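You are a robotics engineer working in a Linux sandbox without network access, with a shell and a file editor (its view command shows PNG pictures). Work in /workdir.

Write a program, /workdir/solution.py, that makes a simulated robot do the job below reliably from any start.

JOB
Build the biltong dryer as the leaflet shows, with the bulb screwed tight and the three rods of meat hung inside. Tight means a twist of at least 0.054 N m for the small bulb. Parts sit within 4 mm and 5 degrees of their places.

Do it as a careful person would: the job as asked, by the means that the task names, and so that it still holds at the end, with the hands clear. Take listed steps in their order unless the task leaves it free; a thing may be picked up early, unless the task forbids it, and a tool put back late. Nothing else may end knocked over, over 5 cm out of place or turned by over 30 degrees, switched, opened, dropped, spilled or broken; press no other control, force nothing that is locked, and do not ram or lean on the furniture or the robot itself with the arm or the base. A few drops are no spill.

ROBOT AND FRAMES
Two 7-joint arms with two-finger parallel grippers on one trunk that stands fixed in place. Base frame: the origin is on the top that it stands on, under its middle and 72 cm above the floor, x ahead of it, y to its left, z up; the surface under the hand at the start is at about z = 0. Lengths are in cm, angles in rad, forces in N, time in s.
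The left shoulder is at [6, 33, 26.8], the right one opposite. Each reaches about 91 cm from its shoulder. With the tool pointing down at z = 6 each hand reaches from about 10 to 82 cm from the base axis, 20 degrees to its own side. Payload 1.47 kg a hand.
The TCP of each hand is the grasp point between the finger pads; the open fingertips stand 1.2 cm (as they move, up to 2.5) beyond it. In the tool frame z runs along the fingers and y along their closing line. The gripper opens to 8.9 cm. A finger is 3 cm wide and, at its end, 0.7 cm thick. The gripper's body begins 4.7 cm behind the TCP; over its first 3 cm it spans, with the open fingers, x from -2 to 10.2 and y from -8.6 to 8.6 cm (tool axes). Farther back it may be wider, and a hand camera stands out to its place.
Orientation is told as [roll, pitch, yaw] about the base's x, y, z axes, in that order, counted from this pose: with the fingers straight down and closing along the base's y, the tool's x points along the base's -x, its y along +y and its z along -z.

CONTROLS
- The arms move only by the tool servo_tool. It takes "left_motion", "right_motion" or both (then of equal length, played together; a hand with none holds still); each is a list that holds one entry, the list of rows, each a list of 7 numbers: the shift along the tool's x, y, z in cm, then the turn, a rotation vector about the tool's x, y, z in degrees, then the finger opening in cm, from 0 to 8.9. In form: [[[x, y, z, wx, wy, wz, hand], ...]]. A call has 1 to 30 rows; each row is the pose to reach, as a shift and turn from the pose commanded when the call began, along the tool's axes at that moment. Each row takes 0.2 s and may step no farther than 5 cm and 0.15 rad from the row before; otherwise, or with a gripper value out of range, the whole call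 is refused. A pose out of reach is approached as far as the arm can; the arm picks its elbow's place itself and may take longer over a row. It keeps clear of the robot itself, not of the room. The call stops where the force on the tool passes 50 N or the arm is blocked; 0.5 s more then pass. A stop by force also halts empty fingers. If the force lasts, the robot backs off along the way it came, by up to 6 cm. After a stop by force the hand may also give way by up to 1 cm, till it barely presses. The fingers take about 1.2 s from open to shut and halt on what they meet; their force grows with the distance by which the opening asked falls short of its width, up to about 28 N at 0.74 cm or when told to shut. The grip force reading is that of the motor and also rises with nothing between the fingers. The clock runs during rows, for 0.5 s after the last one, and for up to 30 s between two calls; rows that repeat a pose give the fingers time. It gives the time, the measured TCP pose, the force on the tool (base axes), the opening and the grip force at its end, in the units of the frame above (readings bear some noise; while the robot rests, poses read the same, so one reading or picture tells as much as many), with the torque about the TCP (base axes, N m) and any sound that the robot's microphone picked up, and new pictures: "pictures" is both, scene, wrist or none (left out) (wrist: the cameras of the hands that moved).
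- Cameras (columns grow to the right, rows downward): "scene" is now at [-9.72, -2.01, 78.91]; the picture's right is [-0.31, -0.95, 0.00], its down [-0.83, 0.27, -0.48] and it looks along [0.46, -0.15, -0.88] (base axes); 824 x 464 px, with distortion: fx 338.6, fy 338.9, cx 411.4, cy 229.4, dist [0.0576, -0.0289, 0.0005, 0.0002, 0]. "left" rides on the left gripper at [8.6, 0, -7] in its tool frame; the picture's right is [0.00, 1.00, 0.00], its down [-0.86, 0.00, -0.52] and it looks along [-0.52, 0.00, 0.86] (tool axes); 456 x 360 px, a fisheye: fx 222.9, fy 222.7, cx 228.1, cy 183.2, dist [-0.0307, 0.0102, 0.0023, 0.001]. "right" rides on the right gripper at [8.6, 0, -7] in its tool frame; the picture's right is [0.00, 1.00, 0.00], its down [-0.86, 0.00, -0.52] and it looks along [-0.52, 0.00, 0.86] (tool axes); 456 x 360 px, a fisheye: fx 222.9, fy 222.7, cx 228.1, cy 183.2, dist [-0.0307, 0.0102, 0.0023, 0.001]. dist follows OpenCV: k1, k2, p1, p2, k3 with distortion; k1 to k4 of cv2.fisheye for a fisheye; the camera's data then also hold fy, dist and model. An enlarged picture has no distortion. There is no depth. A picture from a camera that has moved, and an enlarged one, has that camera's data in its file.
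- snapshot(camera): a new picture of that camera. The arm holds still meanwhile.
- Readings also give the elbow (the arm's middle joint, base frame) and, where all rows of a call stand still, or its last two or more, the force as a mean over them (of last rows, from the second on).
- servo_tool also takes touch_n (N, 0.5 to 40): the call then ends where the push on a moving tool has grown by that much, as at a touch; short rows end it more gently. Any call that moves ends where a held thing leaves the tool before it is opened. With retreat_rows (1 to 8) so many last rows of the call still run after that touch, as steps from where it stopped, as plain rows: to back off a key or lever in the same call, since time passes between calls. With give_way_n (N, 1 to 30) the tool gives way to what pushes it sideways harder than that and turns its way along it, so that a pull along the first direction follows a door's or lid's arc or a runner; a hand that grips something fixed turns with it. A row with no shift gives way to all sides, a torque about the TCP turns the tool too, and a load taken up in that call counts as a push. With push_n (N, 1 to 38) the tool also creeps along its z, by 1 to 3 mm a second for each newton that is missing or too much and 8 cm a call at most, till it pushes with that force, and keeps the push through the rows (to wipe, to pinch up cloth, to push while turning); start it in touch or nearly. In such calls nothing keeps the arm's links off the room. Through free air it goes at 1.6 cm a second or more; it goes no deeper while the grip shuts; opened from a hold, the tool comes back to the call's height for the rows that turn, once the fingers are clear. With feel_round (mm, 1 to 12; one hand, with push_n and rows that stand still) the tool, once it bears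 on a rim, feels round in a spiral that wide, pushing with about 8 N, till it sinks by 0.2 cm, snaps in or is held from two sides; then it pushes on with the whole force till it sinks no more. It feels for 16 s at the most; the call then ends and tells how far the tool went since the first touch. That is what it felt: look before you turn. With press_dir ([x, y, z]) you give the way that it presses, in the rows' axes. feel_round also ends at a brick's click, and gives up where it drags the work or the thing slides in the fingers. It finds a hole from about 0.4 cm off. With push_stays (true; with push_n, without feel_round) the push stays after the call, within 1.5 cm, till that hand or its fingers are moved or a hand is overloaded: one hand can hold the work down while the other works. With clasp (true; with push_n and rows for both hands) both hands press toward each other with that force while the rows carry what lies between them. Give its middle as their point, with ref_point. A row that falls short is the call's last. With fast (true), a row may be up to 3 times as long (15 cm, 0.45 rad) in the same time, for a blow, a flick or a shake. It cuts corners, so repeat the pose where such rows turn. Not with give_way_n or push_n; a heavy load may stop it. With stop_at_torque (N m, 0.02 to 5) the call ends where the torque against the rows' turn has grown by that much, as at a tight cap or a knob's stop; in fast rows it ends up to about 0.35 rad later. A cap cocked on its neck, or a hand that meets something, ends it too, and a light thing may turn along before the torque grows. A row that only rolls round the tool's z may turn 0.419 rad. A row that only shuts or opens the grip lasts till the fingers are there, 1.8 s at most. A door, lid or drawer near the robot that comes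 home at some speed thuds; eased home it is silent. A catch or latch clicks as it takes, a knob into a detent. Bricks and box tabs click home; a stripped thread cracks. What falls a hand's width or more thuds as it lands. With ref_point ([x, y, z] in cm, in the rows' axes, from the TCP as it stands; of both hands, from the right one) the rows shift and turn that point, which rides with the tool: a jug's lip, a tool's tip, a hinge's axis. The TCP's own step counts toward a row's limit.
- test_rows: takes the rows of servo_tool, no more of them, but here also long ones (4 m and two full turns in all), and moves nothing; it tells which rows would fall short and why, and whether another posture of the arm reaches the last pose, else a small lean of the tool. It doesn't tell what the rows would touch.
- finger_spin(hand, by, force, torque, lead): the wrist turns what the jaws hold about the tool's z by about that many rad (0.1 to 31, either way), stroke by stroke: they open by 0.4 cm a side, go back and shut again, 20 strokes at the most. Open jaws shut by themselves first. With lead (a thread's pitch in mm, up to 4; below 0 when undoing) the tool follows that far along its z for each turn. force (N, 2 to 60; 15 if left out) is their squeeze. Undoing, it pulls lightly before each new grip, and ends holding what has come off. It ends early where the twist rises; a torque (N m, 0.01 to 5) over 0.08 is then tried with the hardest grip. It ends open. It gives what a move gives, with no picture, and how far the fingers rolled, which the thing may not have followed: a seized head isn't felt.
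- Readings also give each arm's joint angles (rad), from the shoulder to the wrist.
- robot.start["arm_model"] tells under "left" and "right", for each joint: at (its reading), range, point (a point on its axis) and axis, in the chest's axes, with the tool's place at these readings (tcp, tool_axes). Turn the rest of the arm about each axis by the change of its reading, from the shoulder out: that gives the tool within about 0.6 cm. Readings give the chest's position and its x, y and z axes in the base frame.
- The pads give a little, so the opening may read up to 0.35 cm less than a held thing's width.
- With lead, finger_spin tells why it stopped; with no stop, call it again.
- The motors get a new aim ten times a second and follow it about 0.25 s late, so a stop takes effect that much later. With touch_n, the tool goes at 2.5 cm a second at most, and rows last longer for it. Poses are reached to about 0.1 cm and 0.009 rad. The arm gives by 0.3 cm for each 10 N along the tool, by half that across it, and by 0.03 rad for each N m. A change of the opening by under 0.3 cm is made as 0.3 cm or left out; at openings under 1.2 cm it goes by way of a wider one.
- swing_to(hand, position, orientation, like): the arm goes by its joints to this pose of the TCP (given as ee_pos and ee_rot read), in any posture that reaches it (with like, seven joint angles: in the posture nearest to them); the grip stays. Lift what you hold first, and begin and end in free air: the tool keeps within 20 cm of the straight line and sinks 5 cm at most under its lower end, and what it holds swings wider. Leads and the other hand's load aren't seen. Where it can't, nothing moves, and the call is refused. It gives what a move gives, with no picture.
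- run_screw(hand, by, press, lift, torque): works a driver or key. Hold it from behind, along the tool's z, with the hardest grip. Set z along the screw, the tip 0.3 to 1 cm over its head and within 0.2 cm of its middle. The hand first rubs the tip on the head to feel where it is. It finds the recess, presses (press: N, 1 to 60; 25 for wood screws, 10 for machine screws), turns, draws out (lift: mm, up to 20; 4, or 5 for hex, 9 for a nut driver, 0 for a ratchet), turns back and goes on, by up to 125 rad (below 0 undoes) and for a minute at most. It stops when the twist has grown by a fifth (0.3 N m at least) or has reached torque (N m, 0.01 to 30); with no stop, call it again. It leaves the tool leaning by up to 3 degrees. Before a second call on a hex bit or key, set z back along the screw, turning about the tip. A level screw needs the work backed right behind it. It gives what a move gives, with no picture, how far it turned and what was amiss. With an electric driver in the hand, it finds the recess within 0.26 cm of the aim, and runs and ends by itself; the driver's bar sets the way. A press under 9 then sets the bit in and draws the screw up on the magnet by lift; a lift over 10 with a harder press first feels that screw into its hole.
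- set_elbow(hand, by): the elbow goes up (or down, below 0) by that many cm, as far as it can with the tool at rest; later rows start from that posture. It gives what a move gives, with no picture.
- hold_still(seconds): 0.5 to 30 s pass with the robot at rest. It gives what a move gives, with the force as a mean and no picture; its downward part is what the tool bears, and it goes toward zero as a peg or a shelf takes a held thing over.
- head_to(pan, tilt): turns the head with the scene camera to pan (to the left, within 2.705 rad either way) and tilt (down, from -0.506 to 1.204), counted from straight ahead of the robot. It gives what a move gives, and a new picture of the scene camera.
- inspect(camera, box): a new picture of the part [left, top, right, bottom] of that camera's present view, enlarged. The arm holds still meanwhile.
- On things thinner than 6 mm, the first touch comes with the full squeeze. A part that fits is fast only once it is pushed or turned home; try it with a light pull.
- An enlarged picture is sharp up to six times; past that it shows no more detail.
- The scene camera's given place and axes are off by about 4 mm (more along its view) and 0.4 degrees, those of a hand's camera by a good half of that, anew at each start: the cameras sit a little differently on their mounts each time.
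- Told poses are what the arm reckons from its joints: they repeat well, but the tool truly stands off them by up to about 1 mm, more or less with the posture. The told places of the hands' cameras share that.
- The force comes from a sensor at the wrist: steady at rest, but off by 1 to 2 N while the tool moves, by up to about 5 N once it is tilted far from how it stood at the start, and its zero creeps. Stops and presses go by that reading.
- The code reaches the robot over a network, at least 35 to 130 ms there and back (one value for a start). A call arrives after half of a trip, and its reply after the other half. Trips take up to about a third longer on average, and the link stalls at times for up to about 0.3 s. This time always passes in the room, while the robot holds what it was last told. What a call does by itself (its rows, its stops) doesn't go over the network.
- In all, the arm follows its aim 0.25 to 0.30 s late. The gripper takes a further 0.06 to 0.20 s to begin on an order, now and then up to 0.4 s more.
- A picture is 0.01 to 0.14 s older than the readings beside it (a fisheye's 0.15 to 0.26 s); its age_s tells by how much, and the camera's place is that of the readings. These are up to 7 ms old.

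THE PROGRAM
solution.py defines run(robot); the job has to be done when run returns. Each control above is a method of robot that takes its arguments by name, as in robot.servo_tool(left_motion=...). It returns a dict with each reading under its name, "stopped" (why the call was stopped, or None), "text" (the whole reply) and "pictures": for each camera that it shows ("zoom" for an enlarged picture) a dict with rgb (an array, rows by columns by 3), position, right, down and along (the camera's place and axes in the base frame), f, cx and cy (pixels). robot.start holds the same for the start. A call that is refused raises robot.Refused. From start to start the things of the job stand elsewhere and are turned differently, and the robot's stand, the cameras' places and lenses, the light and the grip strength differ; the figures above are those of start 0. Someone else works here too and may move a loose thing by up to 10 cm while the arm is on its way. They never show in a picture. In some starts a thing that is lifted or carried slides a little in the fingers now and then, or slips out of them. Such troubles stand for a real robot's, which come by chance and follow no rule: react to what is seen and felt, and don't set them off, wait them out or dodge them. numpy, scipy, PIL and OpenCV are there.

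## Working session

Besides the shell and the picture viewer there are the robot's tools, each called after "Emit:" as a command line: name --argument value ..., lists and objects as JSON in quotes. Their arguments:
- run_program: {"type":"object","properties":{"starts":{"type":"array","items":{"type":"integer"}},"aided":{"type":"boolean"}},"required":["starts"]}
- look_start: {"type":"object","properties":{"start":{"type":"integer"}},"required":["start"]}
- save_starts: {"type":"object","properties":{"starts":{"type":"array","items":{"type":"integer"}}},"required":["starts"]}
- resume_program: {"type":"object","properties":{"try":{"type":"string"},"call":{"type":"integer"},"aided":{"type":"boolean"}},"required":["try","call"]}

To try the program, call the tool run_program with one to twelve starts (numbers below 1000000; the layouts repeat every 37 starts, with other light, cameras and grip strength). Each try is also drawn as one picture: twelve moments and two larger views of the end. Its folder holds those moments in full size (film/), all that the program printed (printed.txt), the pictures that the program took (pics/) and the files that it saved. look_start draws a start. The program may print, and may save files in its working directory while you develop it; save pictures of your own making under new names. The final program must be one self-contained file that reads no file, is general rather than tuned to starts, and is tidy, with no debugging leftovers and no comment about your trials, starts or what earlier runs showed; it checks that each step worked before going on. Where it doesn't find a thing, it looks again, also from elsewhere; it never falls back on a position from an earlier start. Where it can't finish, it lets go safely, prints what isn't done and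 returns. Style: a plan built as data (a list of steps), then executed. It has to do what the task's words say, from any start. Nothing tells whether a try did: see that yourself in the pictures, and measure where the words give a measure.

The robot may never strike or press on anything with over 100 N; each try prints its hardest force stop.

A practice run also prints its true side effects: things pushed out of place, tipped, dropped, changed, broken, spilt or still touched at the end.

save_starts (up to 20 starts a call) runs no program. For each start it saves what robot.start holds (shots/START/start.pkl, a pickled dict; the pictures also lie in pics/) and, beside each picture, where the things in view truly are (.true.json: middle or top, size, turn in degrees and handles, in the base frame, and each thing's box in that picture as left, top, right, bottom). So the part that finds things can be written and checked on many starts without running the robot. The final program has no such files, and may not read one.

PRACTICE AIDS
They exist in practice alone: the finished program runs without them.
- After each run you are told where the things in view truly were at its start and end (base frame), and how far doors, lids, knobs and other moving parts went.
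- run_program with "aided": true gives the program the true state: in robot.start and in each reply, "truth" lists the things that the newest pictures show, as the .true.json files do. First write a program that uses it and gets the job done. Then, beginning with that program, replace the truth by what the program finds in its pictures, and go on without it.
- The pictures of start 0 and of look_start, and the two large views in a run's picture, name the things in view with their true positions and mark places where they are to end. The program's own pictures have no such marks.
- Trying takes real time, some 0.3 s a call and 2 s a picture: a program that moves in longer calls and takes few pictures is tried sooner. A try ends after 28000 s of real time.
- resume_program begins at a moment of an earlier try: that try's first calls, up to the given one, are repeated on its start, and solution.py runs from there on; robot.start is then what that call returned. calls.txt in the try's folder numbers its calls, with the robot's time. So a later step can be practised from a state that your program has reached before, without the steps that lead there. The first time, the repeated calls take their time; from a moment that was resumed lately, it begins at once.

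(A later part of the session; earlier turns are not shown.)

Emit:
run_program --starts '[68,70,75,76,96,105,110,111,115,116,139,25]'

```text
start 68: the program ran to its end; ended at 932 s after 511 calls; force stops 0; side effects: none; picture: runs/063_start68/film.png
truly, at the start (base frame, cm): dryer base middle [31.0, -13.5, 2.2], turned -90.0 degrees; bulb guard middle [65.2, 15.6, 3.3], turned -138.0 degrees; drip dish middle [22.3, 38.7, 1.8], turned -52.0 degrees; end board middle [48.1, 23.0, 8.1], turned 180.0 degrees; window pane middle [39.5, 23.0, 7.4], turned -90.0 degrees; drip dish middle [25.7, 27.6, 2.0], turned -76.0 degrees; end board middle [52.7, 23.0, 8.1], turned 180.0 degrees; window pane middle [43.7, 23.0, 7.4], turned -90.0 degrees; rod of biltong middle [43.3, -51.2, 8.6], turned -91.0 degrees; rod of biltong middle [47.5, -51.3, 8.6], turned -91.0 degrees; rod of biltong middle [51.7, -51.4, 8.6], turned -91.0 degrees; dryer lid middle [27.7, -56.2, 2.3], turned 118.0 degrees; round fan middle [12.6, 16.9, 1.5], turned -180.0 degrees; small bulb middle [34.1, 19.0, 3.3], turned -90.0 degrees; biltong dryer leaflet middle [53.5, -13.5, 13.3], turned -90.0 degrees; panel rack middle [38.5, 23.0, 1.6], turned -90.0 degrees
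truly, at the end (base frame, cm): dryer base middle [31.0, -13.4, 2.2], turned -90.0 degrees; bulb guard middle [31.2, -13.4, 5.7], turned 177.0 degrees; drip dish middle [31.2, -20.1, 2.3], turned -90.0 degrees; end board middle [31.1, -24.9, 8.4], turned 90.0 degrees; drip dish middle [31.2, -6.6, 2.3], turned -90.0 degrees; end board middle [31.1, -1.9, 8.4], turned -90.0 degrees; window pane middle [25.6, -13.4, 9.1], turned -90.0 degrees; rod of biltong middle [27.9, -13.5, 10.2], turned 90.0 degrees; dryer lid middle [31.1, -13.4, 16.6], turned -90.0 degrees; round fan middle [31.1, -13.4, 18.3], turned -165.0 degrees; rod stand middle [38.2, -51.0, 7.1], turned -91.0 degrees; panel rack middle [38.5, 23.0, 1.6], turned -90.0 degrees
SLIP end board (31.19 -1.75 16.58 y90.2 t0.4) 432.4
stand the left board in its slot: the end board slipped from the fingers

start 70: the program ran to its end; ended at 864 s after 508 calls; force stops 0; side effects: none; picture: runs/063_start70/film.png
truly, at the start (base frame, cm): dryer base middle [26.1, -8.5, 2.2], turned -90.0 degrees; bulb guard middle [57.1, 18.8, 3.3], turned 29.0 degrees; drip dish middle [14.7, 44.4, 1.3], turned -62.0 degrees; end board middle [43.1, 28.0, 8.1], turned -180.0 degrees; window pane middle [34.5, 28.0, 7.4], turned -90.0 degrees; drip dish middle [19.9, 31.3, 2.0], turned 134.0 degrees; end board middle [47.7, 28.0, 8.1], turned -180.0 degrees; window pane middle [38.7, 28.0, 7.4], turned -90.0 degrees; rod of biltong middle [46.1, -46.9, 8.6], turned -81.0 degrees; rod of biltong middle [50.3, -46.2, 8.6], turned -81.0 degrees; rod of biltong middle [54.4, -45.6, 8.6], turned -81.0 degrees; dryer lid middle [27.6, -51.0, 2.3], turned -178.0 degrees; round fan middle [16.5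, 20.4, 2.1], turned -44.0 degrees; small bulb middle [29.1, 24.0, 3.3], turned -90.0 degrees; biltong dryer leaflet middle [48.5, -8.5, 13.3], turned -90.0 degrees; panel rack middle [33.5, 28.0, 1.6], turned -90.0 degrees
truly, at the end (base frame, cm): dryer base middle [26.0, -8.2, 2.2], turned -91.0 degrees; bulb guard middle [26.2, -8.2, 5.7], turned -17.0 degrees; drip dish middle [26.3, -1.5, 2.3], turned -90.0 degrees; end board middle [26.1, -19.7, 8.4], turned 89.0 degrees; drip dish middle [26.1, -15.1, 2.3], turned 90.0 degrees; end board middle [26.3, 3.3, 8.4], turned -90.0 degrees; window pane middle [20.7, -8.1, 9.1], turned -91.0 degrees; rod of biltong middle [23.0, -8.2, 10.2], turned 89.0 degrees; dryer lid middle [26.2, -8.2, 16.6], turned -91.0 degrees; round fan middle [26.3, -8.2, 18.3], turned -57.0 degrees; panel rack middle [33.5, 28.0, 1.6], turned -90.0 degrees; rod stand middle [41.2, -47.7, 7.1], turned -81.0 degrees

start 75: the program ran to its end; ended at 1139 s after 607 calls; force stops 0; side effects: none; picture: runs/063_start75/film.png
truly, at the start (base frame, cm): dryer base middle [31.1, -13.5, 2.2], turned -90.0 degrees; bulb guard middle [61.7, 23.4, 3.3], turned -132.0 degrees; drip dish middle [26.2, 39.8, 1.7], turned -177.0 degrees; end board middle [48.1, 23.0, 8.1], turned -180.0 degrees; window pane middle [39.5, 23.0, 7.4], turned -90.0 degrees; drip dish middle [27.6, 29.1, 2.0], turned 97.0 degrees; end board middle [52.7, 23.0, 8.1], turned -180.0 degrees; window pane middle [43.7, 23.0, 7.4], turned -90.0 degrees; rod of biltong middle [36.4, -54.0, 8.6], turned -89.0 degrees; rod of biltong middle [40.6, -54.0, 8.6], turned -89.0 degrees; rod of biltong middle [44.8, -53.9, 8.6], turned -89.0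 degrees; dryer lid middle [16.5, -60.1, 2.3], turned -23.0 degrees; round fan middle [18.9, 16.8, 1.5], turned 45.0 degrees; small bulb middle [34.1, 19.0, 3.3], turned -90.0 degrees; biltong dryer leaflet middle [55.7, -14.8, 13.3], turned -87.0 degrees; panel rack middle [38.5, 23.0, 1.6], turned -90.0 degrees
truly, at the end (base frame, cm): dryer base middle [31.1, -13.3, 2.2], turned -90.0 degrees; bulb guard middle [31.2, -13.3, 5.7], turned -177.0 degrees; drip dish middle [31.3, -20.2, 2.3], turned 90.0 degrees; end board middle [31.2, -24.8, 8.4], turned 90.0 degrees; drip dish middle [31.1, -6.6, 2.3], turned 90.0 degrees; end board middle [31.2, -1.9, 8.4], turned -90.0 degrees; window pane middle [25.7, -13.4, 9.1], turned -90.0 degrees; rod of biltong middle [28.1, -13.5, 10.2], turned 90.0 degrees; dryer lid middle [31.3, -13.4, 16.6], turned 90.0 degrees; round fan middle [31.2, -13.4, 18.3], turned 33.0 degrees; rod stand middle [31.3, -54.1, 7.1], turned -89.0 degrees; panel rack middle [38.3, 23.0, 1.6], turned -90.0 degrees
SLIP pane (43.51 23.25 16.19 y-0.2 t0.8) 518.9
slide the near pane down its grooves: the pane slipped from the fingers
slide the near pane down its grooves: the pane was not where it had been
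SLIP pane (39.34 21.71 12.29 y-36.4 t86.0) 642.8
slide the near pane down its grooves: the pane slipped from the fingers
slide the near pane down its grooves: neither hand can take the pane to its place
set the fan in the collar: the fan was not where it had been

start 76: the program did not end by itself; ended at 558 s after 255 calls; force stops 0; side effects: none; picture: runs/063_start76/film.png
truly, at the start (base frame, cm): dryer base middle [26.1, -8.5, 2.2], turned -90.0 degrees; bulb guard middle [56.9, 26.7, 3.3], turned 130.0 degrees; drip dish middle [22.3, 25.5, 2.0], turned 164.0 degrees; end board middle [43.1, 28.0, 8.1], turned 180.0 degrees; window pane middle [34.5, 28.0, 7.4], turned -90.0 degrees; drip dish middle [25.6, 48.0, 1.3], turned 72.0 degrees; end board middle [47.7, 28.0, 8.1], turned 180.0 degrees; window pane middle [38.7, 28.0, 7.4], turned -90.0 degrees; rod of biltong middle [37.4, -47.9, 8.6], turned -98.0 degrees; rod of biltong middle [41.6, -48.4, 8.6], turned -98.0 degrees; rod of biltong middle [45.7, -49.0, 8.6], turned -98.0 degrees; dryer lid middle [24.3, -46.0, 2.3], turned -98.0 degrees; round fan middle [4.4, 21.6, 1.5], turned -60.0 degrees; small bulb middle [29.1, 24.0, 3.3], turned -90.0 degrees; biltong dryer leaflet middle [48.5, -8.5, 13.3], turned -90.0 degrees; panel rack middle [33.5, 28.0, 1.6], turned -90.0 degrees
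truly, at the end (base frame, cm): dryer base middle [26.0, -8.3, 2.2], turned -90.0 degrees; bulb guard middle [57.6, 21.6, 2.6], turned -169.0 degrees; drip dish middle [22.3, 25.5, 2.0], turned 164.0 degrees; end board middle [43.1, 28.0, 8.1], turned 180.0 degrees; window pane middle [34.5, 28.0, 7.4], turned -90.0 degrees; drip dish middle [25.6, 48.0, 1.3], turned 72.0 degrees; end board middle [47.7, 28.0, 8.1], turned 180.0 degrees; window pane middle [38.7, 28.0, 7.4], turned -90.0 degrees; rod of biltong middle [37.4, -47.9, 8.6], turned -98.0 degrees; rod of biltong middle [41.6, -48.4, 8.6], turned -98.0 degrees; rod of biltong middle [45.7, -49.0, 8.6], turned -98.0 degrees; dryer lid middle [24.3, -46.0, 2.3], turned -98.0 degrees; round fan middle [4.4, 21.6, 1.5], turned -60.0 degrees; small bulb middle [26.2, -8.3, 5.5], turned -131.0 degrees; rod stand middle [32.5, -47.2, 7.1], turned -98.0 degrees; panel rack middle [33.5, 28.0, 1.6], turned -90.0 degrees
SLIP guard (56.78 26.64 15.08 y-0.0 t1.1) 280.4
set the guard over the bulb: the guard slipped from the fingers
set the guard over the bulb: the guard was not where it had been
set the guard over the bulb: neither hand can take the guard to its place
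set the guard over the bulb: neither hand can take the guard to its place

start 96: the program ran to its end; ended at 1260 s after 1163 calls; force stops 0; side effects: none; picture: runs/063_start96/film.png
truly, at the start (base frame, cm): dryer base middle [31.0, -13.5, 2.2], turned -90.0 degrees; bulb guard middle [6.1, 19.8, 3.3], turned -5.0 degrees; drip dish middle [30.3, 33.6, 2.0], turned -114.0 degrees; end board middle [48.1, 23.0, 8.1], turned 180.0 degrees; window pane middle [39.5, 23.0, 7.4], turned -90.0 degrees; drip dish middle [18.4, 34.3, 1.7], turned 36.0 degrees; end board middle [52.7, 23.0, 8.1], turned 180.0 degrees; window pane middle [43.7, 23.0, 7.4], turned -90.0 degrees; rod of biltong middle [43.1, -50.8, 8.6], turned -92.0 degrees; rod of biltong middle [47.3, -50.9, 8.6], turned -92.0 degrees; rod of biltong middle [51.5, -51.1, 8.6], turned -92.0 degrees; dryer lid middle [23.3, -57.2, 2.1], turned 144.0 degrees; round fan middle [26.8, 21.3, 2.2], turned -76.0 degrees; small bulb middle [34.1, 19.0, 3.3], turned -90.0 degrees; biltong dryer leaflet middle [53.5, -13.5, 13.3], turned -90.0 degrees; panel rack middle [38.5, 23.0, 1.6], turned -90.0 degrees
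truly, at the end (base frame, cm): dryer base middle [31.0, -13.5, 2.2], turned -90.0 degrees; bulb guard middle [11.3, 23.1, 2.6], turned -58.0 degrees; drip dish middle [30.3, 33.6, 2.0], turned -114.0 degrees; end board middle [48.1, 23.0, 8.1], turned 180.0 degrees; window pane middle [39.5, 23.0, 7.4], turned -90.0 degrees; drip dish middle [18.4, 34.3, 1.7], turned 36.0 degrees; end board middle [52.7, 23.0, 8.1], turned 180.0 degrees; window pane middle [43.7, 23.0, 7.4], turned -90.0 degrees; rod of biltong middle [43.1, -50.8, 8.6], turned -92.0 degrees; rod of biltong middle [47.3, -50.9, 8.6], turned -92.0 degrees; rod of biltong middle [51.5, -51.1, 8.6], turned -92.0 degrees; dryer lid middle [23.3, -57.2, 2.1], turned 144.0 degrees; round fan middle [26.8, 21.3, 2.2], turned -76.0 degrees; small bulb middle [31.2, -13.5, 5.5], turned -117.0 degrees; rod stand middle [38.1, -50.6, 7.1], turned -92.0 degrees; panel rack middle [38.5, 23.0, 1.6], turned -90.0 degrees
SLIP guard (6.12 19.97 9.82 y0.1 t0.2) 279.2
set the guard over the bulb: the guard slipped from the fingers
set the guard over the bulb: the guard was not where it had been
set the guard over the bulb: neither hand can take the guard to its place
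set the guard over the bulb: neither hand can take the guard to its place
set the guard over the bulb: neither hand can take the guard to its place
set the guard over the bulb: neither hand can take the guard to its place
set the guard over the bulb: neither hand can take the guard to its place
set the guard over the bulb: neither hand can take the guard to its place
set the guard over the bulb: neither hand can take the guard to its place
set the guard over the bulb: neither hand can take the guard to its place
set the guard over the bulb: neither hand can take the guard to its place
set the guard over the bulb: neither hand can take the guard to its place
GIVE UP 1 too many attempts to set the guard over the bulb have failed

start 105: the program ran to its end; ended at 1089 s after 891 calls; force stops 0; side effects: none; picture: runs/063_start105/film.png
truly, at the start (base frame, cm): dryer base middle [31.0, -13.5, 2.2], turned -90.0 degrees; bulb guard middle [65.2, 15.6, 3.3], turned -138.0 degrees; drip dish middle [22.3, 38.7, 1.8], turned -52.0 degrees; end board middle [48.1, 23.0, 8.1], turned 180.0 degrees; window pane middle [39.5, 23.0, 7.4], turned -90.0 degrees; drip dish middle [25.7, 27.6, 2.0], turned -76.0 degrees; end board middle [52.7, 23.0, 8.1], turned 180.0 degrees; window pane middle [43.7, 23.0, 7.4], turned -90.0 degrees; rod of biltong middle [43.3, -51.2, 8.6], turned -91.0 degrees; rod of biltong middle [47.5, -51.3, 8.6], turned -91.0 degrees; rod of biltong middle [51.7, -51.4, 8.6], turned -91.0 degrees; dryer lid middle [27.7, -56.2, 2.3], turned 118.0 degrees; round fan middle [12.6, 16.9, 1.5], turned -180.0 degrees; small bulb middle [34.1, 19.0, 3.3], turned -90.0 degrees; biltong dryer leaflet middle [53.5, -13.5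, 13.3], turned -90.0 degrees; panel rack middle [38.5, 23.0, 1.6], turned -90.0 degrees
truly, at the end (base frame, cm): dryer base middle [31.0, -13.5, 2.2], turned -90.0 degrees; bulb guard middle [31.2, -13.4, 5.7], turned 176.0 degrees; drip dish middle [31.1, -20.3, 2.3], turned 91.0 degrees; end board middle [31.1, -25.0, 8.4], turned 90.0 degrees; drip dish middle [31.3, -6.8, 2.3], turned -90.0 degrees; end board middle [31.2, -1.9, 8.4], turned -90.0 degrees; window pane middle [25.6, -13.4, 9.1], turned -90.0 degrees; rod of biltong middle [27.9, -13.6, 10.2], turned 90.0 degrees; dryer lid middle [31.2, -13.4, 16.6], turned -90.0 degrees; round fan middle [31.1, -13.4, 18.3], turned -164.0 degrees; rod stand middle [38.3, -51.1, 7.1], turned -91.0 degrees; panel rack middle [38.5, 23.0, 1.6], turned -90.0 degrees
set the guard over the bulb: the guard was not where it had been
set the guard over the bulb: the way to the dryer was blocked
SLIP dish (22.74 38.24 10.45 y39.1 t10.5) 515.1
set the right dish in its pocket: the dish slipped from the fingers
set the right dish in its pocket: the dish was not where it had been

start 110: the program ran to its end; ended at 858 s after 483 calls; force stops 0; side effects: none; picture: runs/063_start110/film.png
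truly, at the start (base frame, cm): dryer base middle [31.1, 6.5, 2.2], turned -90.0 degrees; bulb guard middle [23.6, 37.7, 4.0], turned -176.0 degrees; drip dish middle [13.8, 57.6, 1.3], turned 89.0 degrees; end board middle [48.1, 43.0, 8.1], turned 180.0 degrees; window pane middle [39.5, 43.0, 7.4], turned -90.0 degrees; drip dish middle [27.3, 45.0, 2.0], turned -90.0 degrees; end board middle [52.7, 43.0, 8.1], turned 180.0 degrees; window pane middle [43.7, 43.0, 7.4], turned -90.0 degrees; rod of biltong middle [43.5, -30.0, 8.6], turned -90.0 degrees; rod of biltong middle [47.7, -30.0, 8.6], turned -90.0 degrees; rod of biltong middle [51.9, -30.0, 8.6], turned -90.0 degrees; dryer lid middle [25.4, -38.5, 2.1], turned 96.0 degrees; round fan middle [16.6, 49.3, 1.5], turned -100.0 degrees; small bulb middle [34.1, 39.0, 3.3], turned -90.0 degrees; biltong dryer leaflet middle [53.5, 6.5, 13.3], turned -90.0 degrees; panel rack middle [38.5, 43.0, 1.6], turned -90.0 degrees
truly, at the end (base frame, cm): dryer base middle [31.0, 6.6, 2.2], turned -90.0 degrees; bulb guard middle [31.2, 6.6, 5.7], turned 124.0 degrees; drip dish middle [31.1, -0.2, 2.3], turned -90.0 degrees; end board middle [31.1, -4.9, 8.4], turned 90.0 degrees; drip dish middle [31.3, 13.4, 2.3], turned -90.0 degrees; end board middle [31.2, 18.1, 8.4], turned -90.0 degrees; window pane middle [25.6, 6.6, 9.1], turned -90.0 degrees; rod of biltong middle [28.0, 6.6, 10.2], turned 90.0 degrees; dryer lid middle [31.1, 6.6, 16.6], turned 90.0 degrees; round fan middle [31.2, 6.6, 18.3], turned -175.0 degrees; rod stand middle [38.5, -30.0, 7.1], turned -90.0 degrees; panel rack middle [38.5, 43.0, 1.6], turned -90.0 degrees
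SLIP pane (39.68 42.83 14.13 y0.0 t0.4) 474.4
slide the far pane down its grooves: the pane slipped from the fingers

start 111: the program ran to its end; ended at 864 s after 471 calls; force stops 0; side effects: none; picture: runs/063_start111/film.png
truly, at the start (base frame, cm): dryer base middle [31.0, -13.5, 2.2], turned -90.0 degrees; bulb guard middle [14.9, 19.5, 3.3], turned 173.0 degrees; drip dish middle [19.7, 35.7, 1.7], turned -165.0 degrees; end board middle [48.1, 23.0, 8.1], turned 180.0 degrees; window pane middle [39.5, 23.0, 7.4], turned -90.0 degrees; drip dish middle [32.5, 38.8, 1.8], turned 174.0 degrees; end board middle [52.7, 23.0, 8.1], turned 180.0 degrees; window pane middle [43.7, 23.0, 7.4], turned -90.0 degrees; rod of biltong middle [44.6, -51.1, 8.6], turned -88.0 degrees; rod of biltong middle [48.8, -51.0, 8.6], turned -88.0 degrees; rod of biltong middle [53.0, -50.8, 8.6], turned -88.0 degrees; dryer lid middle [23.8, -55.3, 2.3], turned -5.0 degrees; round fan middle [25.5, 16.0, 2.2], turned -90.0 degrees; small bulb middle [34.1, 19.0, 3.3], turned -90.0 degrees; panel rack middle [38.5, 23.0, 1.6], turned -90.0 degrees; biltong dryer leaflet middle [53.3, -14.1, 13.3], turned -89.0 degrees
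truly, at the end (base frame, cm): dryer base middle [31.0, -13.5, 2.2], turned -90.0 degrees; bulb guard middle [31.1, -13.5, 5.7], turned 174.0 degrees; drip dish middle [31.2, -6.7, 2.3], turned 90.0 degrees; end board middle [31.1, -24.9, 8.4], turned 90.0 degrees; drip dish middle [31.2, -20.4, 2.3], turned -90.0 degrees; end board middle [31.1, -1.9, 8.4], turned -90.0 degrees; window pane middle [25.6, -13.5, 9.1], turned -90.0 degrees; rod of biltong middle [27.9, -13.4, 10.2], turned 90.0 degrees; dryer lid middle [31.2, -13.4, 16.6], turned 90.0 degrees; round fan middle [31.2, -13.4, 18.3], turned -135.0 degrees; rod stand middle [39.5, -51.3, 7.1], turned -88.0 degrees; panel rack middle [38.5, 23.0, 1.6], turned -90.0 degrees
SLIP lid (23.74 -55.39 13.39 y85.2 t0.2) 767.2
put on the lid: the lid slipped from the fingers

start 115: the program ran to its end; ended at 845 s after 484 calls; force stops 0; side effects: none; picture: runs/063_start115/film.png
truly, at the start (base frame, cm): dryer base middle [31.0, -13.5, 2.2], turned -90.0 degrees; bulb guard middle [61.0, 15.8, 3.3], turned -131.0 degrees; drip dish middle [24.5, 36.6, 2.0], turned 144.0 degrees; end board middle [48.1, 23.0, 8.1], turned 180.0 degrees; window pane middle [39.5, 23.0, 7.4], turned -90.0 degrees; drip dish middle [24.6, 24.6, 2.0], turned -26.0 degrees; end board middle [52.7, 23.0, 8.1], turned 180.0 degrees; window pane middle [43.7, 23.0, 7.4], turned -90.0 degrees; rod of biltong middle [51.4, -51.2, 8.6], turned -89.0 degrees; rod of biltong middle [55.6, -51.2, 8.6], turned -89.0 degrees; rod of biltong middle [59.8, -51.1, 8.6], turned -89.0 degrees; dryer lid middle [34.3, -56.9, 2.3], turned -166.0 degrees; round fan middle [18.0, 13.5, 1.5], turned -90.0 degrees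; small bulb middle [34.1, 19.0, 3.3], turned -90.0 degrees; biltong dryer leaflet middle [54.5, -14.7, 13.3], turned -90.0 degrees; panel rack middle [38.5, 23.0, 1.6], turned -90.0 degrees
truly, at the end (base frame, cm): dryer base middle [31.0, -13.4, 2.2], turned -90.0 degrees; bulb guard middle [31.2, -13.3, 5.7], turned -176.0 degrees; drip dish middle [31.2, -6.6, 2.3], turned -90.0 degrees; end board middle [31.2, -24.9, 8.4], turned 90.0 degrees; drip dish middle [31.2, -20.2, 2.3], turned -90.0 degrees; end board middle [31.2, -1.9, 8.4], turned -90.0 degrees; window pane middle [25.8, -13.4, 9.1], turned -90.0 degrees; rod of biltong middle [28.0, -13.4, 10.2], turned 90.0 degrees; dryer lid middle [31.2, -13.5, 16.6], turned -90.0 degrees; round fan middle [31.2, -13.5, 18.3], turned -120.0 degrees; panel rack middle [38.4, 23.0, 1.6], turned -90.0 degrees; rod stand middle [46.2, -51.3, 7.1], turned -89.0 degrees

start 116: the program ran to its end; ended at 823 s after 450 calls; force stops 0; side effects: none; picture: runs/063_start116/film.png
truly, at the start (base frame, cm): dryer base middle [31.1, -8.5, 2.2], turned -90.0 degrees; bulb guard middle [33.3, 17.0, 4.0], turned -90.0 degrees; drip dish middle [24.6, 43.0, 1.9], turned -56.0 degrees; end board middle [48.1, 28.0, 8.1], turned -180.0 degrees; window pane middle [39.5, 28.0, 7.4], turned -90.0 degrees; drip dish middle [17.0, 22.7, 1.3], turned -11.0 degrees; end board middle [52.7, 28.0, 8.1], turned -180.0 degrees; window pane middle [43.7, 28.0, 7.4], turned -90.0 degrees; rod of biltong middle [45.9, -50.5, 8.6], turned -104.0 degrees; rod of biltong middle [49.9, -51.6, 8.6], turned -104.0 degrees; rod of biltong middle [54.0, -52.6, 8.6], turned -104.0 degrees; dryer lid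 middle [34.2, -51.1, 2.3], turned -99.0 degrees; round fan middle [34.7, 36.1, 2.2], turned -88.0 degrees; small bulb middle [34.1, 24.0, 3.3], turned -90.0 degrees; biltong dryer leaflet middle [53.5, -8.5, 13.3], turned -90.0 degrees; panel rack middle [38.5, 28.0, 1.6], turned -90.0 degrees
truly, at the end (base frame, cm): dryer base middle [31.0, -8.4, 2.2], turned -90.0 degrees; bulb guard middle [31.1, -8.4, 5.7], turned -120.0 degrees; drip dish middle [31.1, -15.2, 2.3], turned -91.0 degrees; end board middle [31.2, -19.8, 8.4], turned 90.0 degrees; drip dish middle [31.1, -1.4, 2.3], turned -90.0 degrees; end board middle [31.2, 3.1, 8.4], turned -90.0 degrees; window pane middle [25.7, -8.4, 9.1], turned -90.0 degrees; rod of biltong middle [28.0, -8.3, 10.2], turned 90.0 degrees; dryer lid middle [31.2, -8.4, 16.6], turned -90.0 degrees; round fan middle [31.2, -8.3, 18.3], turned -133.0 degrees; rod stand middle [40.9, -49.3, 7.1], turned -104.0 degrees; panel rack middle [38.5, 28.0, 1.6], turned -90.0 degrees

start 139: the program ran to its end; ended at 847 s after 465 calls; force stops 0; side effects: none; picture: runs/063_start139/film.png
truly, at the start (base frame, cm): dryer base middle [31.1, -13.5, 2.2], turned -90.0 degrees; bulb guard middle [35.7, 6.8, 3.7], turned 14.0 degrees; drip dish middle [30.5, 35.6, 2.0], turned 45.0 degrees; end board middle [48.1, 23.0, 8.1], turned 180.0 degrees; window pane middle [39.5, 23.0, 7.4], turned -90.0 degrees; drip dish middle [29.1, 25.6, 2.0], turned -82.0 degrees; end board middle [52.7, 23.0, 8.1], turned 180.0 degrees; window pane middle [43.7, 23.0, 7.4], turned -90.0 degrees; rod of biltong middle [49.9, -54.0, 8.6], turned -92.0 degrees; rod of biltong middle [54.1, -54.2, 8.6], turned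 -92.0 degrees; rod of biltong middle [58.3, -54.4, 8.6], turned -92.0 degrees; dryer lid middle [29.8, -56.5, 2.3], turned 15.0 degrees; round fan middle [17.2, 21.8, 1.5], turned -100.0 degrees; small bulb middle [34.1, 19.0, 3.3], turned -90.0 degrees; biltong dryer leaflet middle [54.9, -14.3, 13.3], turned -95.0 degrees; rod stand middle [44.9, -53.8, 7.1], turned -92.0 degrees
truly, at the end (base frame, cm): dryer base middle [31.0, -13.5, 2.2], turned -90.0 degrees; bulb guard middle [31.3, -13.5, 5.7], turned 0.0 degrees; drip dish middle [31.1, -20.3, 2.3], turned -90.0 degrees; end board middle [31.2, -25.0, 8.4], turned 90.0 degrees; drip dish middle [31.2, -6.6, 2.3], turned 90.0 degrees; end board middle [31.3, -2.0, 8.4], turned -90.0 degrees; window pane middle [25.8, -13.5, 9.1], turned -90.0 degrees; rod of biltong middle [28.1, -13.5, 10.2], turned 90.0 degrees; dryer lid middle [31.2, -13.5, 16.6], turned 90.0 degrees; round fan middle [31.3, -13.4, 18.3], turned -115.0 degrees; panel rack middle [38.4, 23.0, 1.6], turned -90.0 degrees; rod stand middle [44.8, -53.8, 7.1], turned -92.0 degrees

start 25: the program ran to its end; ended at 854 s after 470 calls; force stops 0; side effects: none; picture: runs/063_start25/film.png
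truly, at the start (base frame, cm): dryer base middle [31.0, -3.5, 2.2], turned -90.0 degrees; bulb guard middle [63.1, 24.4, 3.3], turned 146.0 degrees; drip dish middle [24.3, 45.9, 2.0], turned 16.0 degrees; end board middle [48.1, 33.0, 8.1], turned 180.0 degrees; window pane middle [39.5, 33.0, 7.4], turned -90.0 degrees; drip dish middle [33.4, 47.8, 1.9], turned 180.0 degrees; end board middle [52.7, 33.0, 8.1], turned 180.0 degrees; window pane middle [43.7, 33.0, 7.4], turned -90.0 degrees; rod of biltong middle [45.6, -42.4, 8.6], turned -96.0 degrees; rod of biltong middle [49.7, -42.9, 8.6], turned -96.0 degrees; rod of biltong middle [53.9, -43.3, 8.6], turned -96.0 degrees; dryer lid middle [26.3, -47.9, 2.2], turned -97.0 degrees; round fan middle [17.5, 24.8, 1.5], turned -76.0 degrees; small bulb middle [34.1, 29.0, 3.3], turned -90.0 degrees; panel rack middle [38.5, 33.0, 1.6], turned -90.0 degrees; biltong dryer leaflet middle [53.5, -3.5, 13.3], turned -90.0 degrees
truly, at the end (base frame, cm): dryer base middle [31.0, -3.1, 2.2], turned -90.0 degrees; bulb guard middle [31.1, -3.1, 5.7], turned 101.0 degrees; drip dish middle [31.1, 3.7, 2.3], turned -89.0 degrees; end board middle [31.2, -14.6, 8.4], turned 90.0 degrees; drip dish middle [31.2, -9.9, 2.3], turned -90.0 degrees; end board middle [31.1, 8.4, 8.4], turned -90.0 degrees; window pane middle [25.6, -3.1, 9.1], turned -90.0 degrees; rod of biltong middle [27.9, -3.1, 10.2], turned 90.0 degrees; dryer lid middle [31.2, -3.1, 16.6], turned -90.0 degrees; round fan middle [31.2, -3.1, 18.3], turned -106.0 degrees; rod stand middle [40.4, -41.9, 7.1], turned -96.0 degrees; panel rack middle [38.4, 33.0, 1.6], turned -90.0 degrees
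SLIP pane (39.44 33.05 13.32 y0.0 t0.5) 484.3
slide the far pane down its grooves: the pane slipped from the fingers
```

```bash
cd /workdir; ls runs/063_start76 | grep -v "shot_" ; tail -5 runs/063_start76/printed.txt; tail -3 runs/063_start76/calls.txt | cut -c1-300; awk '/== step 1/,0' runs/063_start76/log.txt | grep -v "   cand\|elbow" | cut -c1-200 | head -60; tail -5 runs/063_start76/log.txt | cut -c1-200
```

```text
calls.txt
film
film.png
log.txt
pics
printed.txt
solution.py
state_00.pkl
state_01.pkl
SLIP guard (56.78 26.64 15.08 y-0.0 t1.1) 280.4
set the guard over the bulb: the guard slipped from the fingers
set the guard over the bulb: the guard was not where it had been
set the guard over the bulb: neither hand can take the guard to its place
set the guard over the bulb: neither hand can take the guard to its place
253 557.5 s inspect
254 557.6 s inspect
255 557.7 s snapshot
== step 1 set the guard over the bulb calls 93 cpu 49 [0.756, -0.307]
  take left (57.00 26.72 5.66 y-165.0 t1.7) put (26.26 -8.29 8.29 y134.5 t0.1)
   examine guard 0.86 0.85 0.60 (56.90 26.57 -0.19 y-0.0 t1.7) -> (56.88 26.67 -0.12 y-0.0 t0.8) 27
   examine guard 0.92 (56.88 26.67 -0.12 y-0.0 t0.8) -> (56.89 26.68 -0.12 y-0.0 t0.8) 29
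   near 1.00
   gripped 277.8 [56.93, 26.74, 5.67] F [0.3, 0.4, 0.2] T [-0.06, 0.06, 0.01] w 5.12   
   examine guard 0.77 (56.89 26.68 -0.12 y-0.0 t0.8) -> (56.93 26.76 -0.13 y-0.0 t0.2) 30
   travel stop 280.4 [56.89, 26.67, 20.93] F [0.2, 0.5, -0.2] T [-0.05, 0.05, 0.01] w 2.16 the held thing left the tool; the comman  
   travel not possible left (26.26 -8.29 15.29 y134.5 t0.1)
SLIP guard (56.78 26.64 15.08 y-0.0 t1.1) 280.4
set the guard over the bulb: the guard slipped from the fingers
  take left (56.96 26.70 5.74 y150.0 t0.8) put (26.26 -8.29 8.29 y89.5 t0.1)
   examine guard 0.36 0.31 0.36 0.33 (56.89 26.68 -0.12 y-0.0 t0.8) -> (56.73 26.61 0.54 y-0.0 t10.3) 31
   failed 288.2 [57.08, 26.72, 13.73] F [0.0, 0.1, 0.5] T [-0.03, 0.0, 0.01] w 7.24  ['row 1'] [-0.476, 0.314, 0.641, 1.984, -0.223, 0.923, -0.246]
set the guard over the bulb: the guard was not where it had been
   examine guard 0.67 0.76 0.67 0.77 0.67 (58.25 18.54 2.49 y100.6 t88.7) -> (56.96 25.10 2.64 y100.7 t89.8) 41
set the guard over the bulb: neither hand can take the guard to its place
   examine guard 0.67 0.67 0.75 0.74 0.75 (58.27 18.56 2.53 y101.4 t89.4) -> (56.95 25.10 2.63 y100.8 t89.7) 50
set the guard over the bulb: neither hand can take the guard to its place
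   examine guard 0.67 0.65 0.65 0.74 0.75 (58.27 18.56 2.48 y101.1 t89.1) -> (56.95 25.10 2.60 y100.8 t89.8) 59
   travel not possible right (35.39 -59.05 31.68 y-134.2 t2.9)
   travel not possible right (25.85 -63.29 32.18 y180.0 t11.5)
   elbow left [-2.2  34.   55.42] 0.173 None
   elbow right [ 15.98 -33.1   54.81] -0.637 None
   travel not possible right (35.39 -59.05 31.68 y-134.2 t2.9)
   travel not possible right (25.85 -63.29 32.18 y180.0 t11.5)
   elbow right [ -4.22 -33.11  54.78] -0.328 None
```

```bash
cd /workdir && awk '/== step 1/,0' runs/063_start96/log.txt | grep -v "   cand\|elbow" | cut -c1-200 | head -40; echo; awk '/== step 1/,/== step 2/' runs/063_start105/log.txt | grep -v "   cand\|elbow" | cut -c1-170 | uniq -c -w 14 | head -50
```

```text
== step 1 set the guard over the bulb calls 96 cpu 49 [0.154, -0.297]
  take left (6.24 19.84 6.26 y89.9 t30.3) put (31.22 -13.48 8.79 y119.7 t29.7)
   examine guard 0.79 0.78 0.55 (6.19 19.89 -0.07 y-0.0 t0.7) -> (6.12 19.83 -0.14 y-0.0 t0.3) 27
   examine guard 0.82 (6.12 19.83 -0.14 y-0.0 t0.3) -> (6.14 19.89 -0.20 y-0.0 t0.2) 29
   near 0.88
   gripped 277.0 [6.1, 19.83, 6.11] F [0.3, 0.6, -0.3] T [-0.04, 0.04, 0.04] w 5.12   
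   examine guard 0.78 (6.14 19.89 -0.20 y-0.0 t0.2) -> (6.06 19.86 -0.17 y-0.0 t0.2) 30
   travel stop 279.2 [6.11, 19.96, 16.15] F [0.3, 0.7, -0.6] T [-0.04, 0.03, 0.03] w 3.56 the held thing left the tool; the comman  
   travel not possible left (31.22 -13.48 15.79 y119.7 t29.7)
SLIP guard (6.12 19.97 9.82 y0.1 t0.2) 279.2
set the guard over the bulb: the guard slipped from the fingers
  take left (6.15 19.86 6.13 y120.0 t30.0) put (31.22 -13.48 8.79 y149.7 t29.7)
   examine guard 0.19 0.16 0.23 0.19 (6.14 19.89 -0.20 y-0.0 t0.2) -> (6.36 19.92 1.23 y-0.0 t16.1) 31
   failed 284.6 [8.12, 16.32, 13.08] F [0.0, 0.5, -0.2] T [-0.05, 0.01, 0.04] w 7.16   
set the guard over the bulb: the guard was not where it had been
   examine guard 0.76 0.58 0.60 0.76 (8.43 21.43 2.57 y30.0 t88.6) -> (8.39 21.28 2.69 y31.0 t89.1) 41
   no reach: ["row 19, 20, 21 (row 19: the arm would meet the robot's body; short by 6.0 cm and 0.0 rad; another posture of the arm reaches the last pose)"]
   no reach: ["row 18, 19, 20, 21, 22 (row 18: the arm would meet the robot's body; short by 5.8 cm and 0.0 rad; another posture of the arm reaches the last pose)"
   no reach: ["row 17, 18, 19, 20, 21 (row 17: the arm would meet the robot's body; short by 5.8 cm and 0.0 rad; another posture of the arm reaches the last pose)"
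   no reach: ["row 16, 17, 18, 19, 20 (row 16: the arm would meet the robot's body; short by 5.8 cm and 0.0 rad; another posture of the arm reaches the last pose)"
   no reach: ["row 17, 18, 19, 20, 21 (row 17: the arm would meet the robot's body; short by 5.8 cm and 0.0 rad; another posture of the arm reaches the last pose)"
   no reach: ["row 21, 22, 23, 28, 29, 30 (row 21: the arm would meet the robot's body; short by 6.5 cm and 0.0 rad; another posture of the arm reaches the last po
   no reach: ["row 20, 21, 22, 28, 29, 30 (row 20: the arm would meet the robot's body; short by 6.5 cm and 0.0 rad; another posture of the arm reaches the last po
   no reach: ["row 18, 19, 20, 21 (row 18: the arm would meet the robot's body; short by 7.9 cm and 0.0 rad; another posture of the arm reaches the last pose)"]
   no reach: ["row 20, 21, 28, 29, 30 (row 20: the arm would meet the robot's body; short by 6.5 cm and 0.0 rad; another posture of the arm reaches the last pose)"
   no reach: ["row 19, 20, 21, 22, 28, 29, 30 (row 19: the arm would meet the robot's body; short by 7.9 cm and 0.0 rad; another posture of the arm reaches the las
   option refused left True (13.22 24.19 3.56 y31.1 t43.3)
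   no reach: ["row 13, 14, 15, 16, 17 (row 13: the arm would meet the robot's body; short by 3.4 cm and 0.0 rad; another posture of the arm reaches the last pose)"
   no reach: ["row 12, 13, 14, 15, 16 (row 12: the arm would meet the robot's body; short by 5.4 cm and 0.0 rad; another posture of the arm reaches the last pose)"
   no reach: ["row 11, 12, 13, 14, 28 (row 11: the arm would meet the robot's body; short by 3.4 cm and 0.0 rad; another posture of the arm reaches the last pose)"
   no reach: ["row 11, 12, 13, 14 (row 11: the arm would meet the robot's body; short by 5.4 cm and 0.0 rad; another posture of the arm reaches the last pose)"]
   no reach: ["row 12, 13, 14, 15, 16 (row 12: the arm would meet the robot's body; short by 3.4 cm and 0.0 rad; another posture of the arm reaches the last pose)"
   no reach: ["row 14, 15, 16, 17 (row 14: the arm would meet the robot's body; short by 4.0 cm and 0.0 rad; another posture of the arm reaches the last pose)"]
   no reach: ["row 13, 14, 15, 16, 30 (row 13: the arm would meet the robot's body; short by 4.0 cm and 0.0 rad; another posture of the arm reaches the last pose)"
   no reach: ["row 11, 12, 13, 14, 21, 22, 23, 28 (row 11: the arm would meet the robot's body; short by 5.4 cm and 0.0 rad; another posture of the arm reaches the
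   no reach: ["row 12, 13, 14, 15 (row 12: the arm would meet the robot's body; short by 5.4 cm and 0.0 rad; another posture of the arm reaches the last pose)"]
   no reach: ["row 12, 13, 14, 15 (row 12: the arm would meet the robot's body; short by 5.4 cm and 0.0 rad; another posture of the arm reaches the last pose)"]
   option refused left True (12.97 23.75 3.69 y-144.8 t32.3)
   no reach: ["row 19, 20, 21, 22 (row 19: the arm would meet the robot's body; short by 5.4 cm and 0.0 rad; another posture of the arm reaches the last pose)"]
   no reach: ["row 19, 20, 21 (row 19: the arm would meet the robot's body; short by 3.4 cm and 0.0 rad; another posture of the arm reaches the last pose)"]

      1 == step 1 set the guard over the bulb calls 97 cpu 54 [0.344, -0.286]
      1   take left (65.14 15.60 5.45 y-120.0 t1.0) put (31.12 -13.48 8.26 y-164.8 t0.1)
      2    examine guard 0.82 0.82 0.58 (65.21 15.67 -0.40 y0.0 t1.0) -> (65.10 15.39 -0.11 y-0.0 t0.7) 27
      1    near 0.13
      1    failed 280.7 [65.14, 15.52, 10.04] F [-0.1, 0.2, -0.1] T [-0.01, -0.01, 0.01] w 7.24   
      1 set the guard over the bulb: the guard was not where it had been
     10    no reach: ['row 12, 13, 14, 15, 16 (row 12: the arm is stretched; short by 0.9 cm and 0.07 rad; no clear posture reaches the last pose from here; it does with t
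      1    travel not possible left (71.07 15.42 31.65 y180.0 t2.9)
     10    no reach: ['row 15, 16, 17, 18, 19 (row 15: the arm is stretched; short by 1.6 cm and 0.052 rad; no clear posture reaches the last pose from here; it does with 
      1    travel not possible left (75.95 12.97 31.65 y180.0 t2.9)
      2    no reach: ['row 7, 8, 9, 10, 11, 12, 13, 14, 15, 16, 17, 18, 19, 20, 21, 22, 23, 24, 25, 26, 27, 28, 29, 30 (row 7: the arm is stretched; short by 0.3 cm and 0.
      1    travel not possible left (70.04 7.05 31.65 y90.0 t2.9)
      2    no reach: ['row 5, 6, 7, 8, 9, 10, 11, 12, 13 (row 5: the arm is stretched; short by 0.6 cm and 0.087 rad; no clear posture reaches the last pose from here; it 
      1    travel not possible left (74.22 17.15 31.65 y-135.0 t2.9)
      2    no reach: ['row 5, 6, 7, 8, 9, 10, 11, 12, 13, 14, 15, 16, 17, 18, 19, 20, 21, 22, 23, 24, 25 (row 5: the arm is stretched; short by 0.4 cm and 0.07 rad; no cle
      1    travel not possible left (74.22 8.78 31.65 y135.0 t2.9)
      1    examine guard 0.65 0.67 0.66 (70.05 12.93 -0.06 y0.0 t0.7) -> (69.99 12.74 -0.14 y0.0 t1.6) 38
     10    no reach: ['row 18, 19, 20 (row 18: the arm is stretched; short by 6.3 cm and 0.0 rad; another posture of the arm reaches the last pose)']
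      1    option refused left True (69.93 12.89 5.71 y-180.0 t1.6)
     10    no reach: ['row 19, 20, 21, 22 (row 19: the arm is stretched; short by 2.5 cm and 0.0 rad; another posture of the arm reaches the last pose)']
      1    option refused left True (69.93 12.89 5.71 y105.0 t1.6)
     10    no reach: ['row 19, 20, 21 (row 19: the arm is stretched; short by 2.4 cm and 0.0 rad; another posture of the arm reaches the last pose)']
      1    option refused left True (69.93 12.89 5.71 y120.0 t1.6)
     10    no reach: ['row 18, 19, 20, 21 (row 18: the arm is stretched; short by 2.4 cm and 0.0 rad; another posture of the arm reaches the last pose)']
      1    option refused left True (69.93 12.89 5.71 y150.0 t1.6)
     10    no reach: ['row 17, 18, 19, 20 (row 17: the arm is stretched; short by 2.5 cm and 0.0 rad; another posture of the arm reaches the last pose)']
      1    option refused left True (69.93 12.89 5.71 y-165.0 t1.6)
     10    no reach: ['row 17, 18, 19 (row 17: the arm is stretched; short by 6.2 cm and 0.0 rad; another posture of the arm reaches the last pose)']
      1    option refused left True (69.93 12.89 5.71 y-150.0 t1.6)
     10    no reach: ['row 20, 21, 22 (row 20: the arm is stretched; short by 2.5 cm and 0.0 rad; another posture of the arm reaches the last pose)']
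      1    option refused left True (69.93 12.89 5.71 y60.0 t1.6)
     10    no reach: ['row 20, 21, 22 (row 20: the arm is stretched; short by 6.2 cm and 0.0 rad; another posture of the arm reaches the last pose)']
      1    option refused left True (69.93 12.89 5.71 y75.0 t1.6)
     10    no reach: ['row 20, 21, 22 (row 20: the arm is stretched; short by 6.2 cm and 0.0 rad; another posture of the arm reaches the last pose)']
      1    option refused left True (69.93 12.89 5.71 y90.0 t1.6)
     10    no reach: ['row 19, 20, 21 (row 19: the arm is stretched; short by 6.3 cm and 0.0 rad; another posture of the arm reaches the last pose)']
      1    option refused left True (69.93 12.89 5.71 y135.0 t1.6)
     10    no reach: ['row 18, 19, 20 (row 18: the arm is stretched; short by 6.0 cm and 0.0 rad; another posture of the arm reaches the last pose)']
      1    option refused left True (69.93 12.89 5.71 y165.0 t1.6)
     10    no reach: ['row 14, 15, 16, 17 (row 14: the arm is stretched; short by 2.5 cm and 0.0 rad; another posture of the arm reaches the last pose)']
      1    option refused left True (69.93 12.89 5.71 y-90.0 t1.6)
     10    no reach: ['row 13, 14, 15, 16, 17 (row 13: the arm is stretched; short by 2.2 cm and 0.0 rad; another posture of the arm reaches the last pose)']
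      1    option refused left True (69.93 12.89 5.71 y-75.0 t1.6)
     10    no reach: ['row 13, 14, 15, 16, 17 (row 13: the arm is stretched; short by 2.5 cm and 0.0 rad; another posture of the arm reaches the last pose)']
      1    option refused left True (69.93 12.89 5.71 y-60.0 t1.6)
     10    no reach: ['row 20, 21, 22 (row 20: the arm is stretched; short by 5.7 cm and 0.0 rad; another posture of the arm reaches the last pose)']
      1    option refused left True (69.92 12.90 6.04 y74.9 t16.2)
      5    no reach: ['row 20 (row 20: the arm is stretched; short by 2.1 cm and 0.0 rad; another posture of the arm reaches the last pose)']
      1   take left (69.92 12.90 6.04 y89.9 t16.4) put (31.12 -13.48 8.58 y45.2 t15.0)
      2    examine guard 0.83 0.82 0.83 (69.99 12.74 -0.14 y0.0 t1.6) -> (70.04 12.79 -0.19 y-0.0 t0.1) 39
```

```bash
cd /workdir && free -m; cat /sys/fs/cgroup/memory.max /sys/fs/cgroup/memory.peak /sys/fs/cgroup/memory.events 2>/dev/null; df -h /workdir | tail -1; du -sh runs; ls -la --time-style=full-iso runs/063_start76 | tail -8; ls -la --time-style=full-iso runs/063_start76/{log.txt,printed.txt,calls.txt}; sed -n '/^def search/,$p' src/30_seeing.py; cat dev/st.py
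```

```text
               total        used        free      shared  buff/cache   available
Mem:            3984         388        2843          13        1015        3596
Swap:              0           0           0
/dev/vda        252G   21G   61G  25% /
19G	runs
-rw-r--r--   1 agent agent  501592 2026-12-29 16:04:27.573488125 +0000 shot_077.pkl
-rw-r--r--   1 agent agent  501688 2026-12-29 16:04:34.862103149 +0000 shot_078.pkl
-rw-r--r--   1 agent agent  632819 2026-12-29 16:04:39.749451444 +0000 shot_079.pkl
-rw-r--r--   1 agent agent 1146137 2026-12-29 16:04:40.644483135 +0000 shot_080.pkl
-rw-r--r--   1 agent agent 1156133 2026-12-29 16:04:41.793285866 +0000 shot_081.pkl
-rw-r--r--   1 agent agent  100048 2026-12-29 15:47:48.616728806 +0000 solution.py
-rw-r--r--   1 agent agent 2145144 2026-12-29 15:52:27.448246534 +0000 state_00.pkl
-rw-r--r--   1 agent agent 2144964 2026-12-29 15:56:32.277531698 +0000 state_01.pkl
-rw-r--r-- 1 agent agent  5431 1970-01-01 00:00:00.000000000 +0000 runs/063_start76/calls.txt
-rw-r--r-- 1 agent agent 11127 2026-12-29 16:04:39.036277391 +0000 runs/063_start76/log.txt
-rw-r--r-- 1 agent agent   325 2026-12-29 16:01:15.288268797 +0000 runs/063_start76/printed.txt
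def search(shape, pictures, scenery, area, floor, turns, attitudes=()):
    """Scores and poses at which the shape's upper side fits the pictures best, upright or in one of the attitudes.
    Upright, it repeats so often in a full turn."""
    radius = max(np.linalg.norm(apply(attitude, shape.corners)[:, :2], axis=1).max()
                 for attitude in (np.eye(4), *attitudes))
    cell = 0.3 if radius < 8 else 0.5
    rim = math.ceil(radius / cell) + 1
    xs, ys = (np.arange(low - rim * cell, high + rim * cell, cell) for low, high in area)
    rows, columns = len(xs) - 2 * rim, len(ys) - 2 * rim
    solids = [entry for body in scenery for entry in body.placed()]
    view = functools.cache(lambda z: TopView(pictures, solids, xs, ys, floor + z))
    tinted = functools.cache(lambda z, tint: view(z).tinted(tint))

    def under(field, point, spin):
        place = complex(*point[:2]) * spin / cell
        return field[rim + round(place.real):, rim + round(place.imag):][:rows, :columns]

    def spots(attitude, repeats, count):
        middles, halves = shape.edges(apply(inverse(attitude), (0, 0, 1e4)))
        middles, halves = apply(attitude, middles), unit(halves @ attitude[:3, :3].T)
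        level = np.abs(halves[:, 2]) < 0.8
        pieces = list(zip(middles[level], unit(halves[level, :2]) @ (1, 1j)))
        patches = [(tint, apply(attitude, point)) for tint, point in shape.patches]
        best, best_yaw = np.zeros((rows, columns)), np.zeros((rows, columns))
        for yaw in np.arange(0, 2 * PI / repeats, 1.5 * cell / radius) if repeats else [0.0]:
            spin = np.exp(1j * yaw)
            edges = sum(under(view(round(2 * point[2]) / 2).edges, point, spin)
                        * complex(direction * spin).conjugate() ** 2 for point, direction in pieces).real / len(pieces)
            colours = sum(under(tinted(round(point[2]), tint), point, spin) for tint, point in patches) / len(patches)
            best_yaw[edges * colours > best] = yaw
            best = np.maximum(best, edges * colours)
        peaks = np.argwhere((best == ndimage.maximum_filter(best, 7)) & (best > 0))
        return [(best[i, j], shift(xs[rim + i], ys[rim + j], floor) @ turn(z=best_yaw[i, j]) @ attitude)
                for i, j in sorted(peaks, key=lambda peak: -best[tuple(peak)])[:count]]

    return spots(np.eye(4), turns, 10) + [spot for attitude in attitudes for spot in spots(attitude, 1, 2)]
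exec(open('/workdir/dev/eng.py').read())
KINDS={k.name: k for k in (BASE, BULB, GUARD, DISH, BOARD, PANE, ROD, LID, FAN, LEAFLET, RACK, STAND)}
def state(run,k):
    st=pickle.load(open(f'/workdir/runs/{run}/state_{k:02d}.pkl','rb')); things=[]
    for n,pose,place,_ in st['things']:
        t=Thing(KINDS[n],pose); t.riders=[]; t.built=place is not None and place is not False; things.append(t)
    for t,(_,_,_,h) in zip(things,st['things']):
        if h is not None: t.ride(things[h])
    return things
def shot(run,k): return pickle.load(open(f'/workdir/runs/{run}/shot_{k:03d}.pkl','rb'))
```

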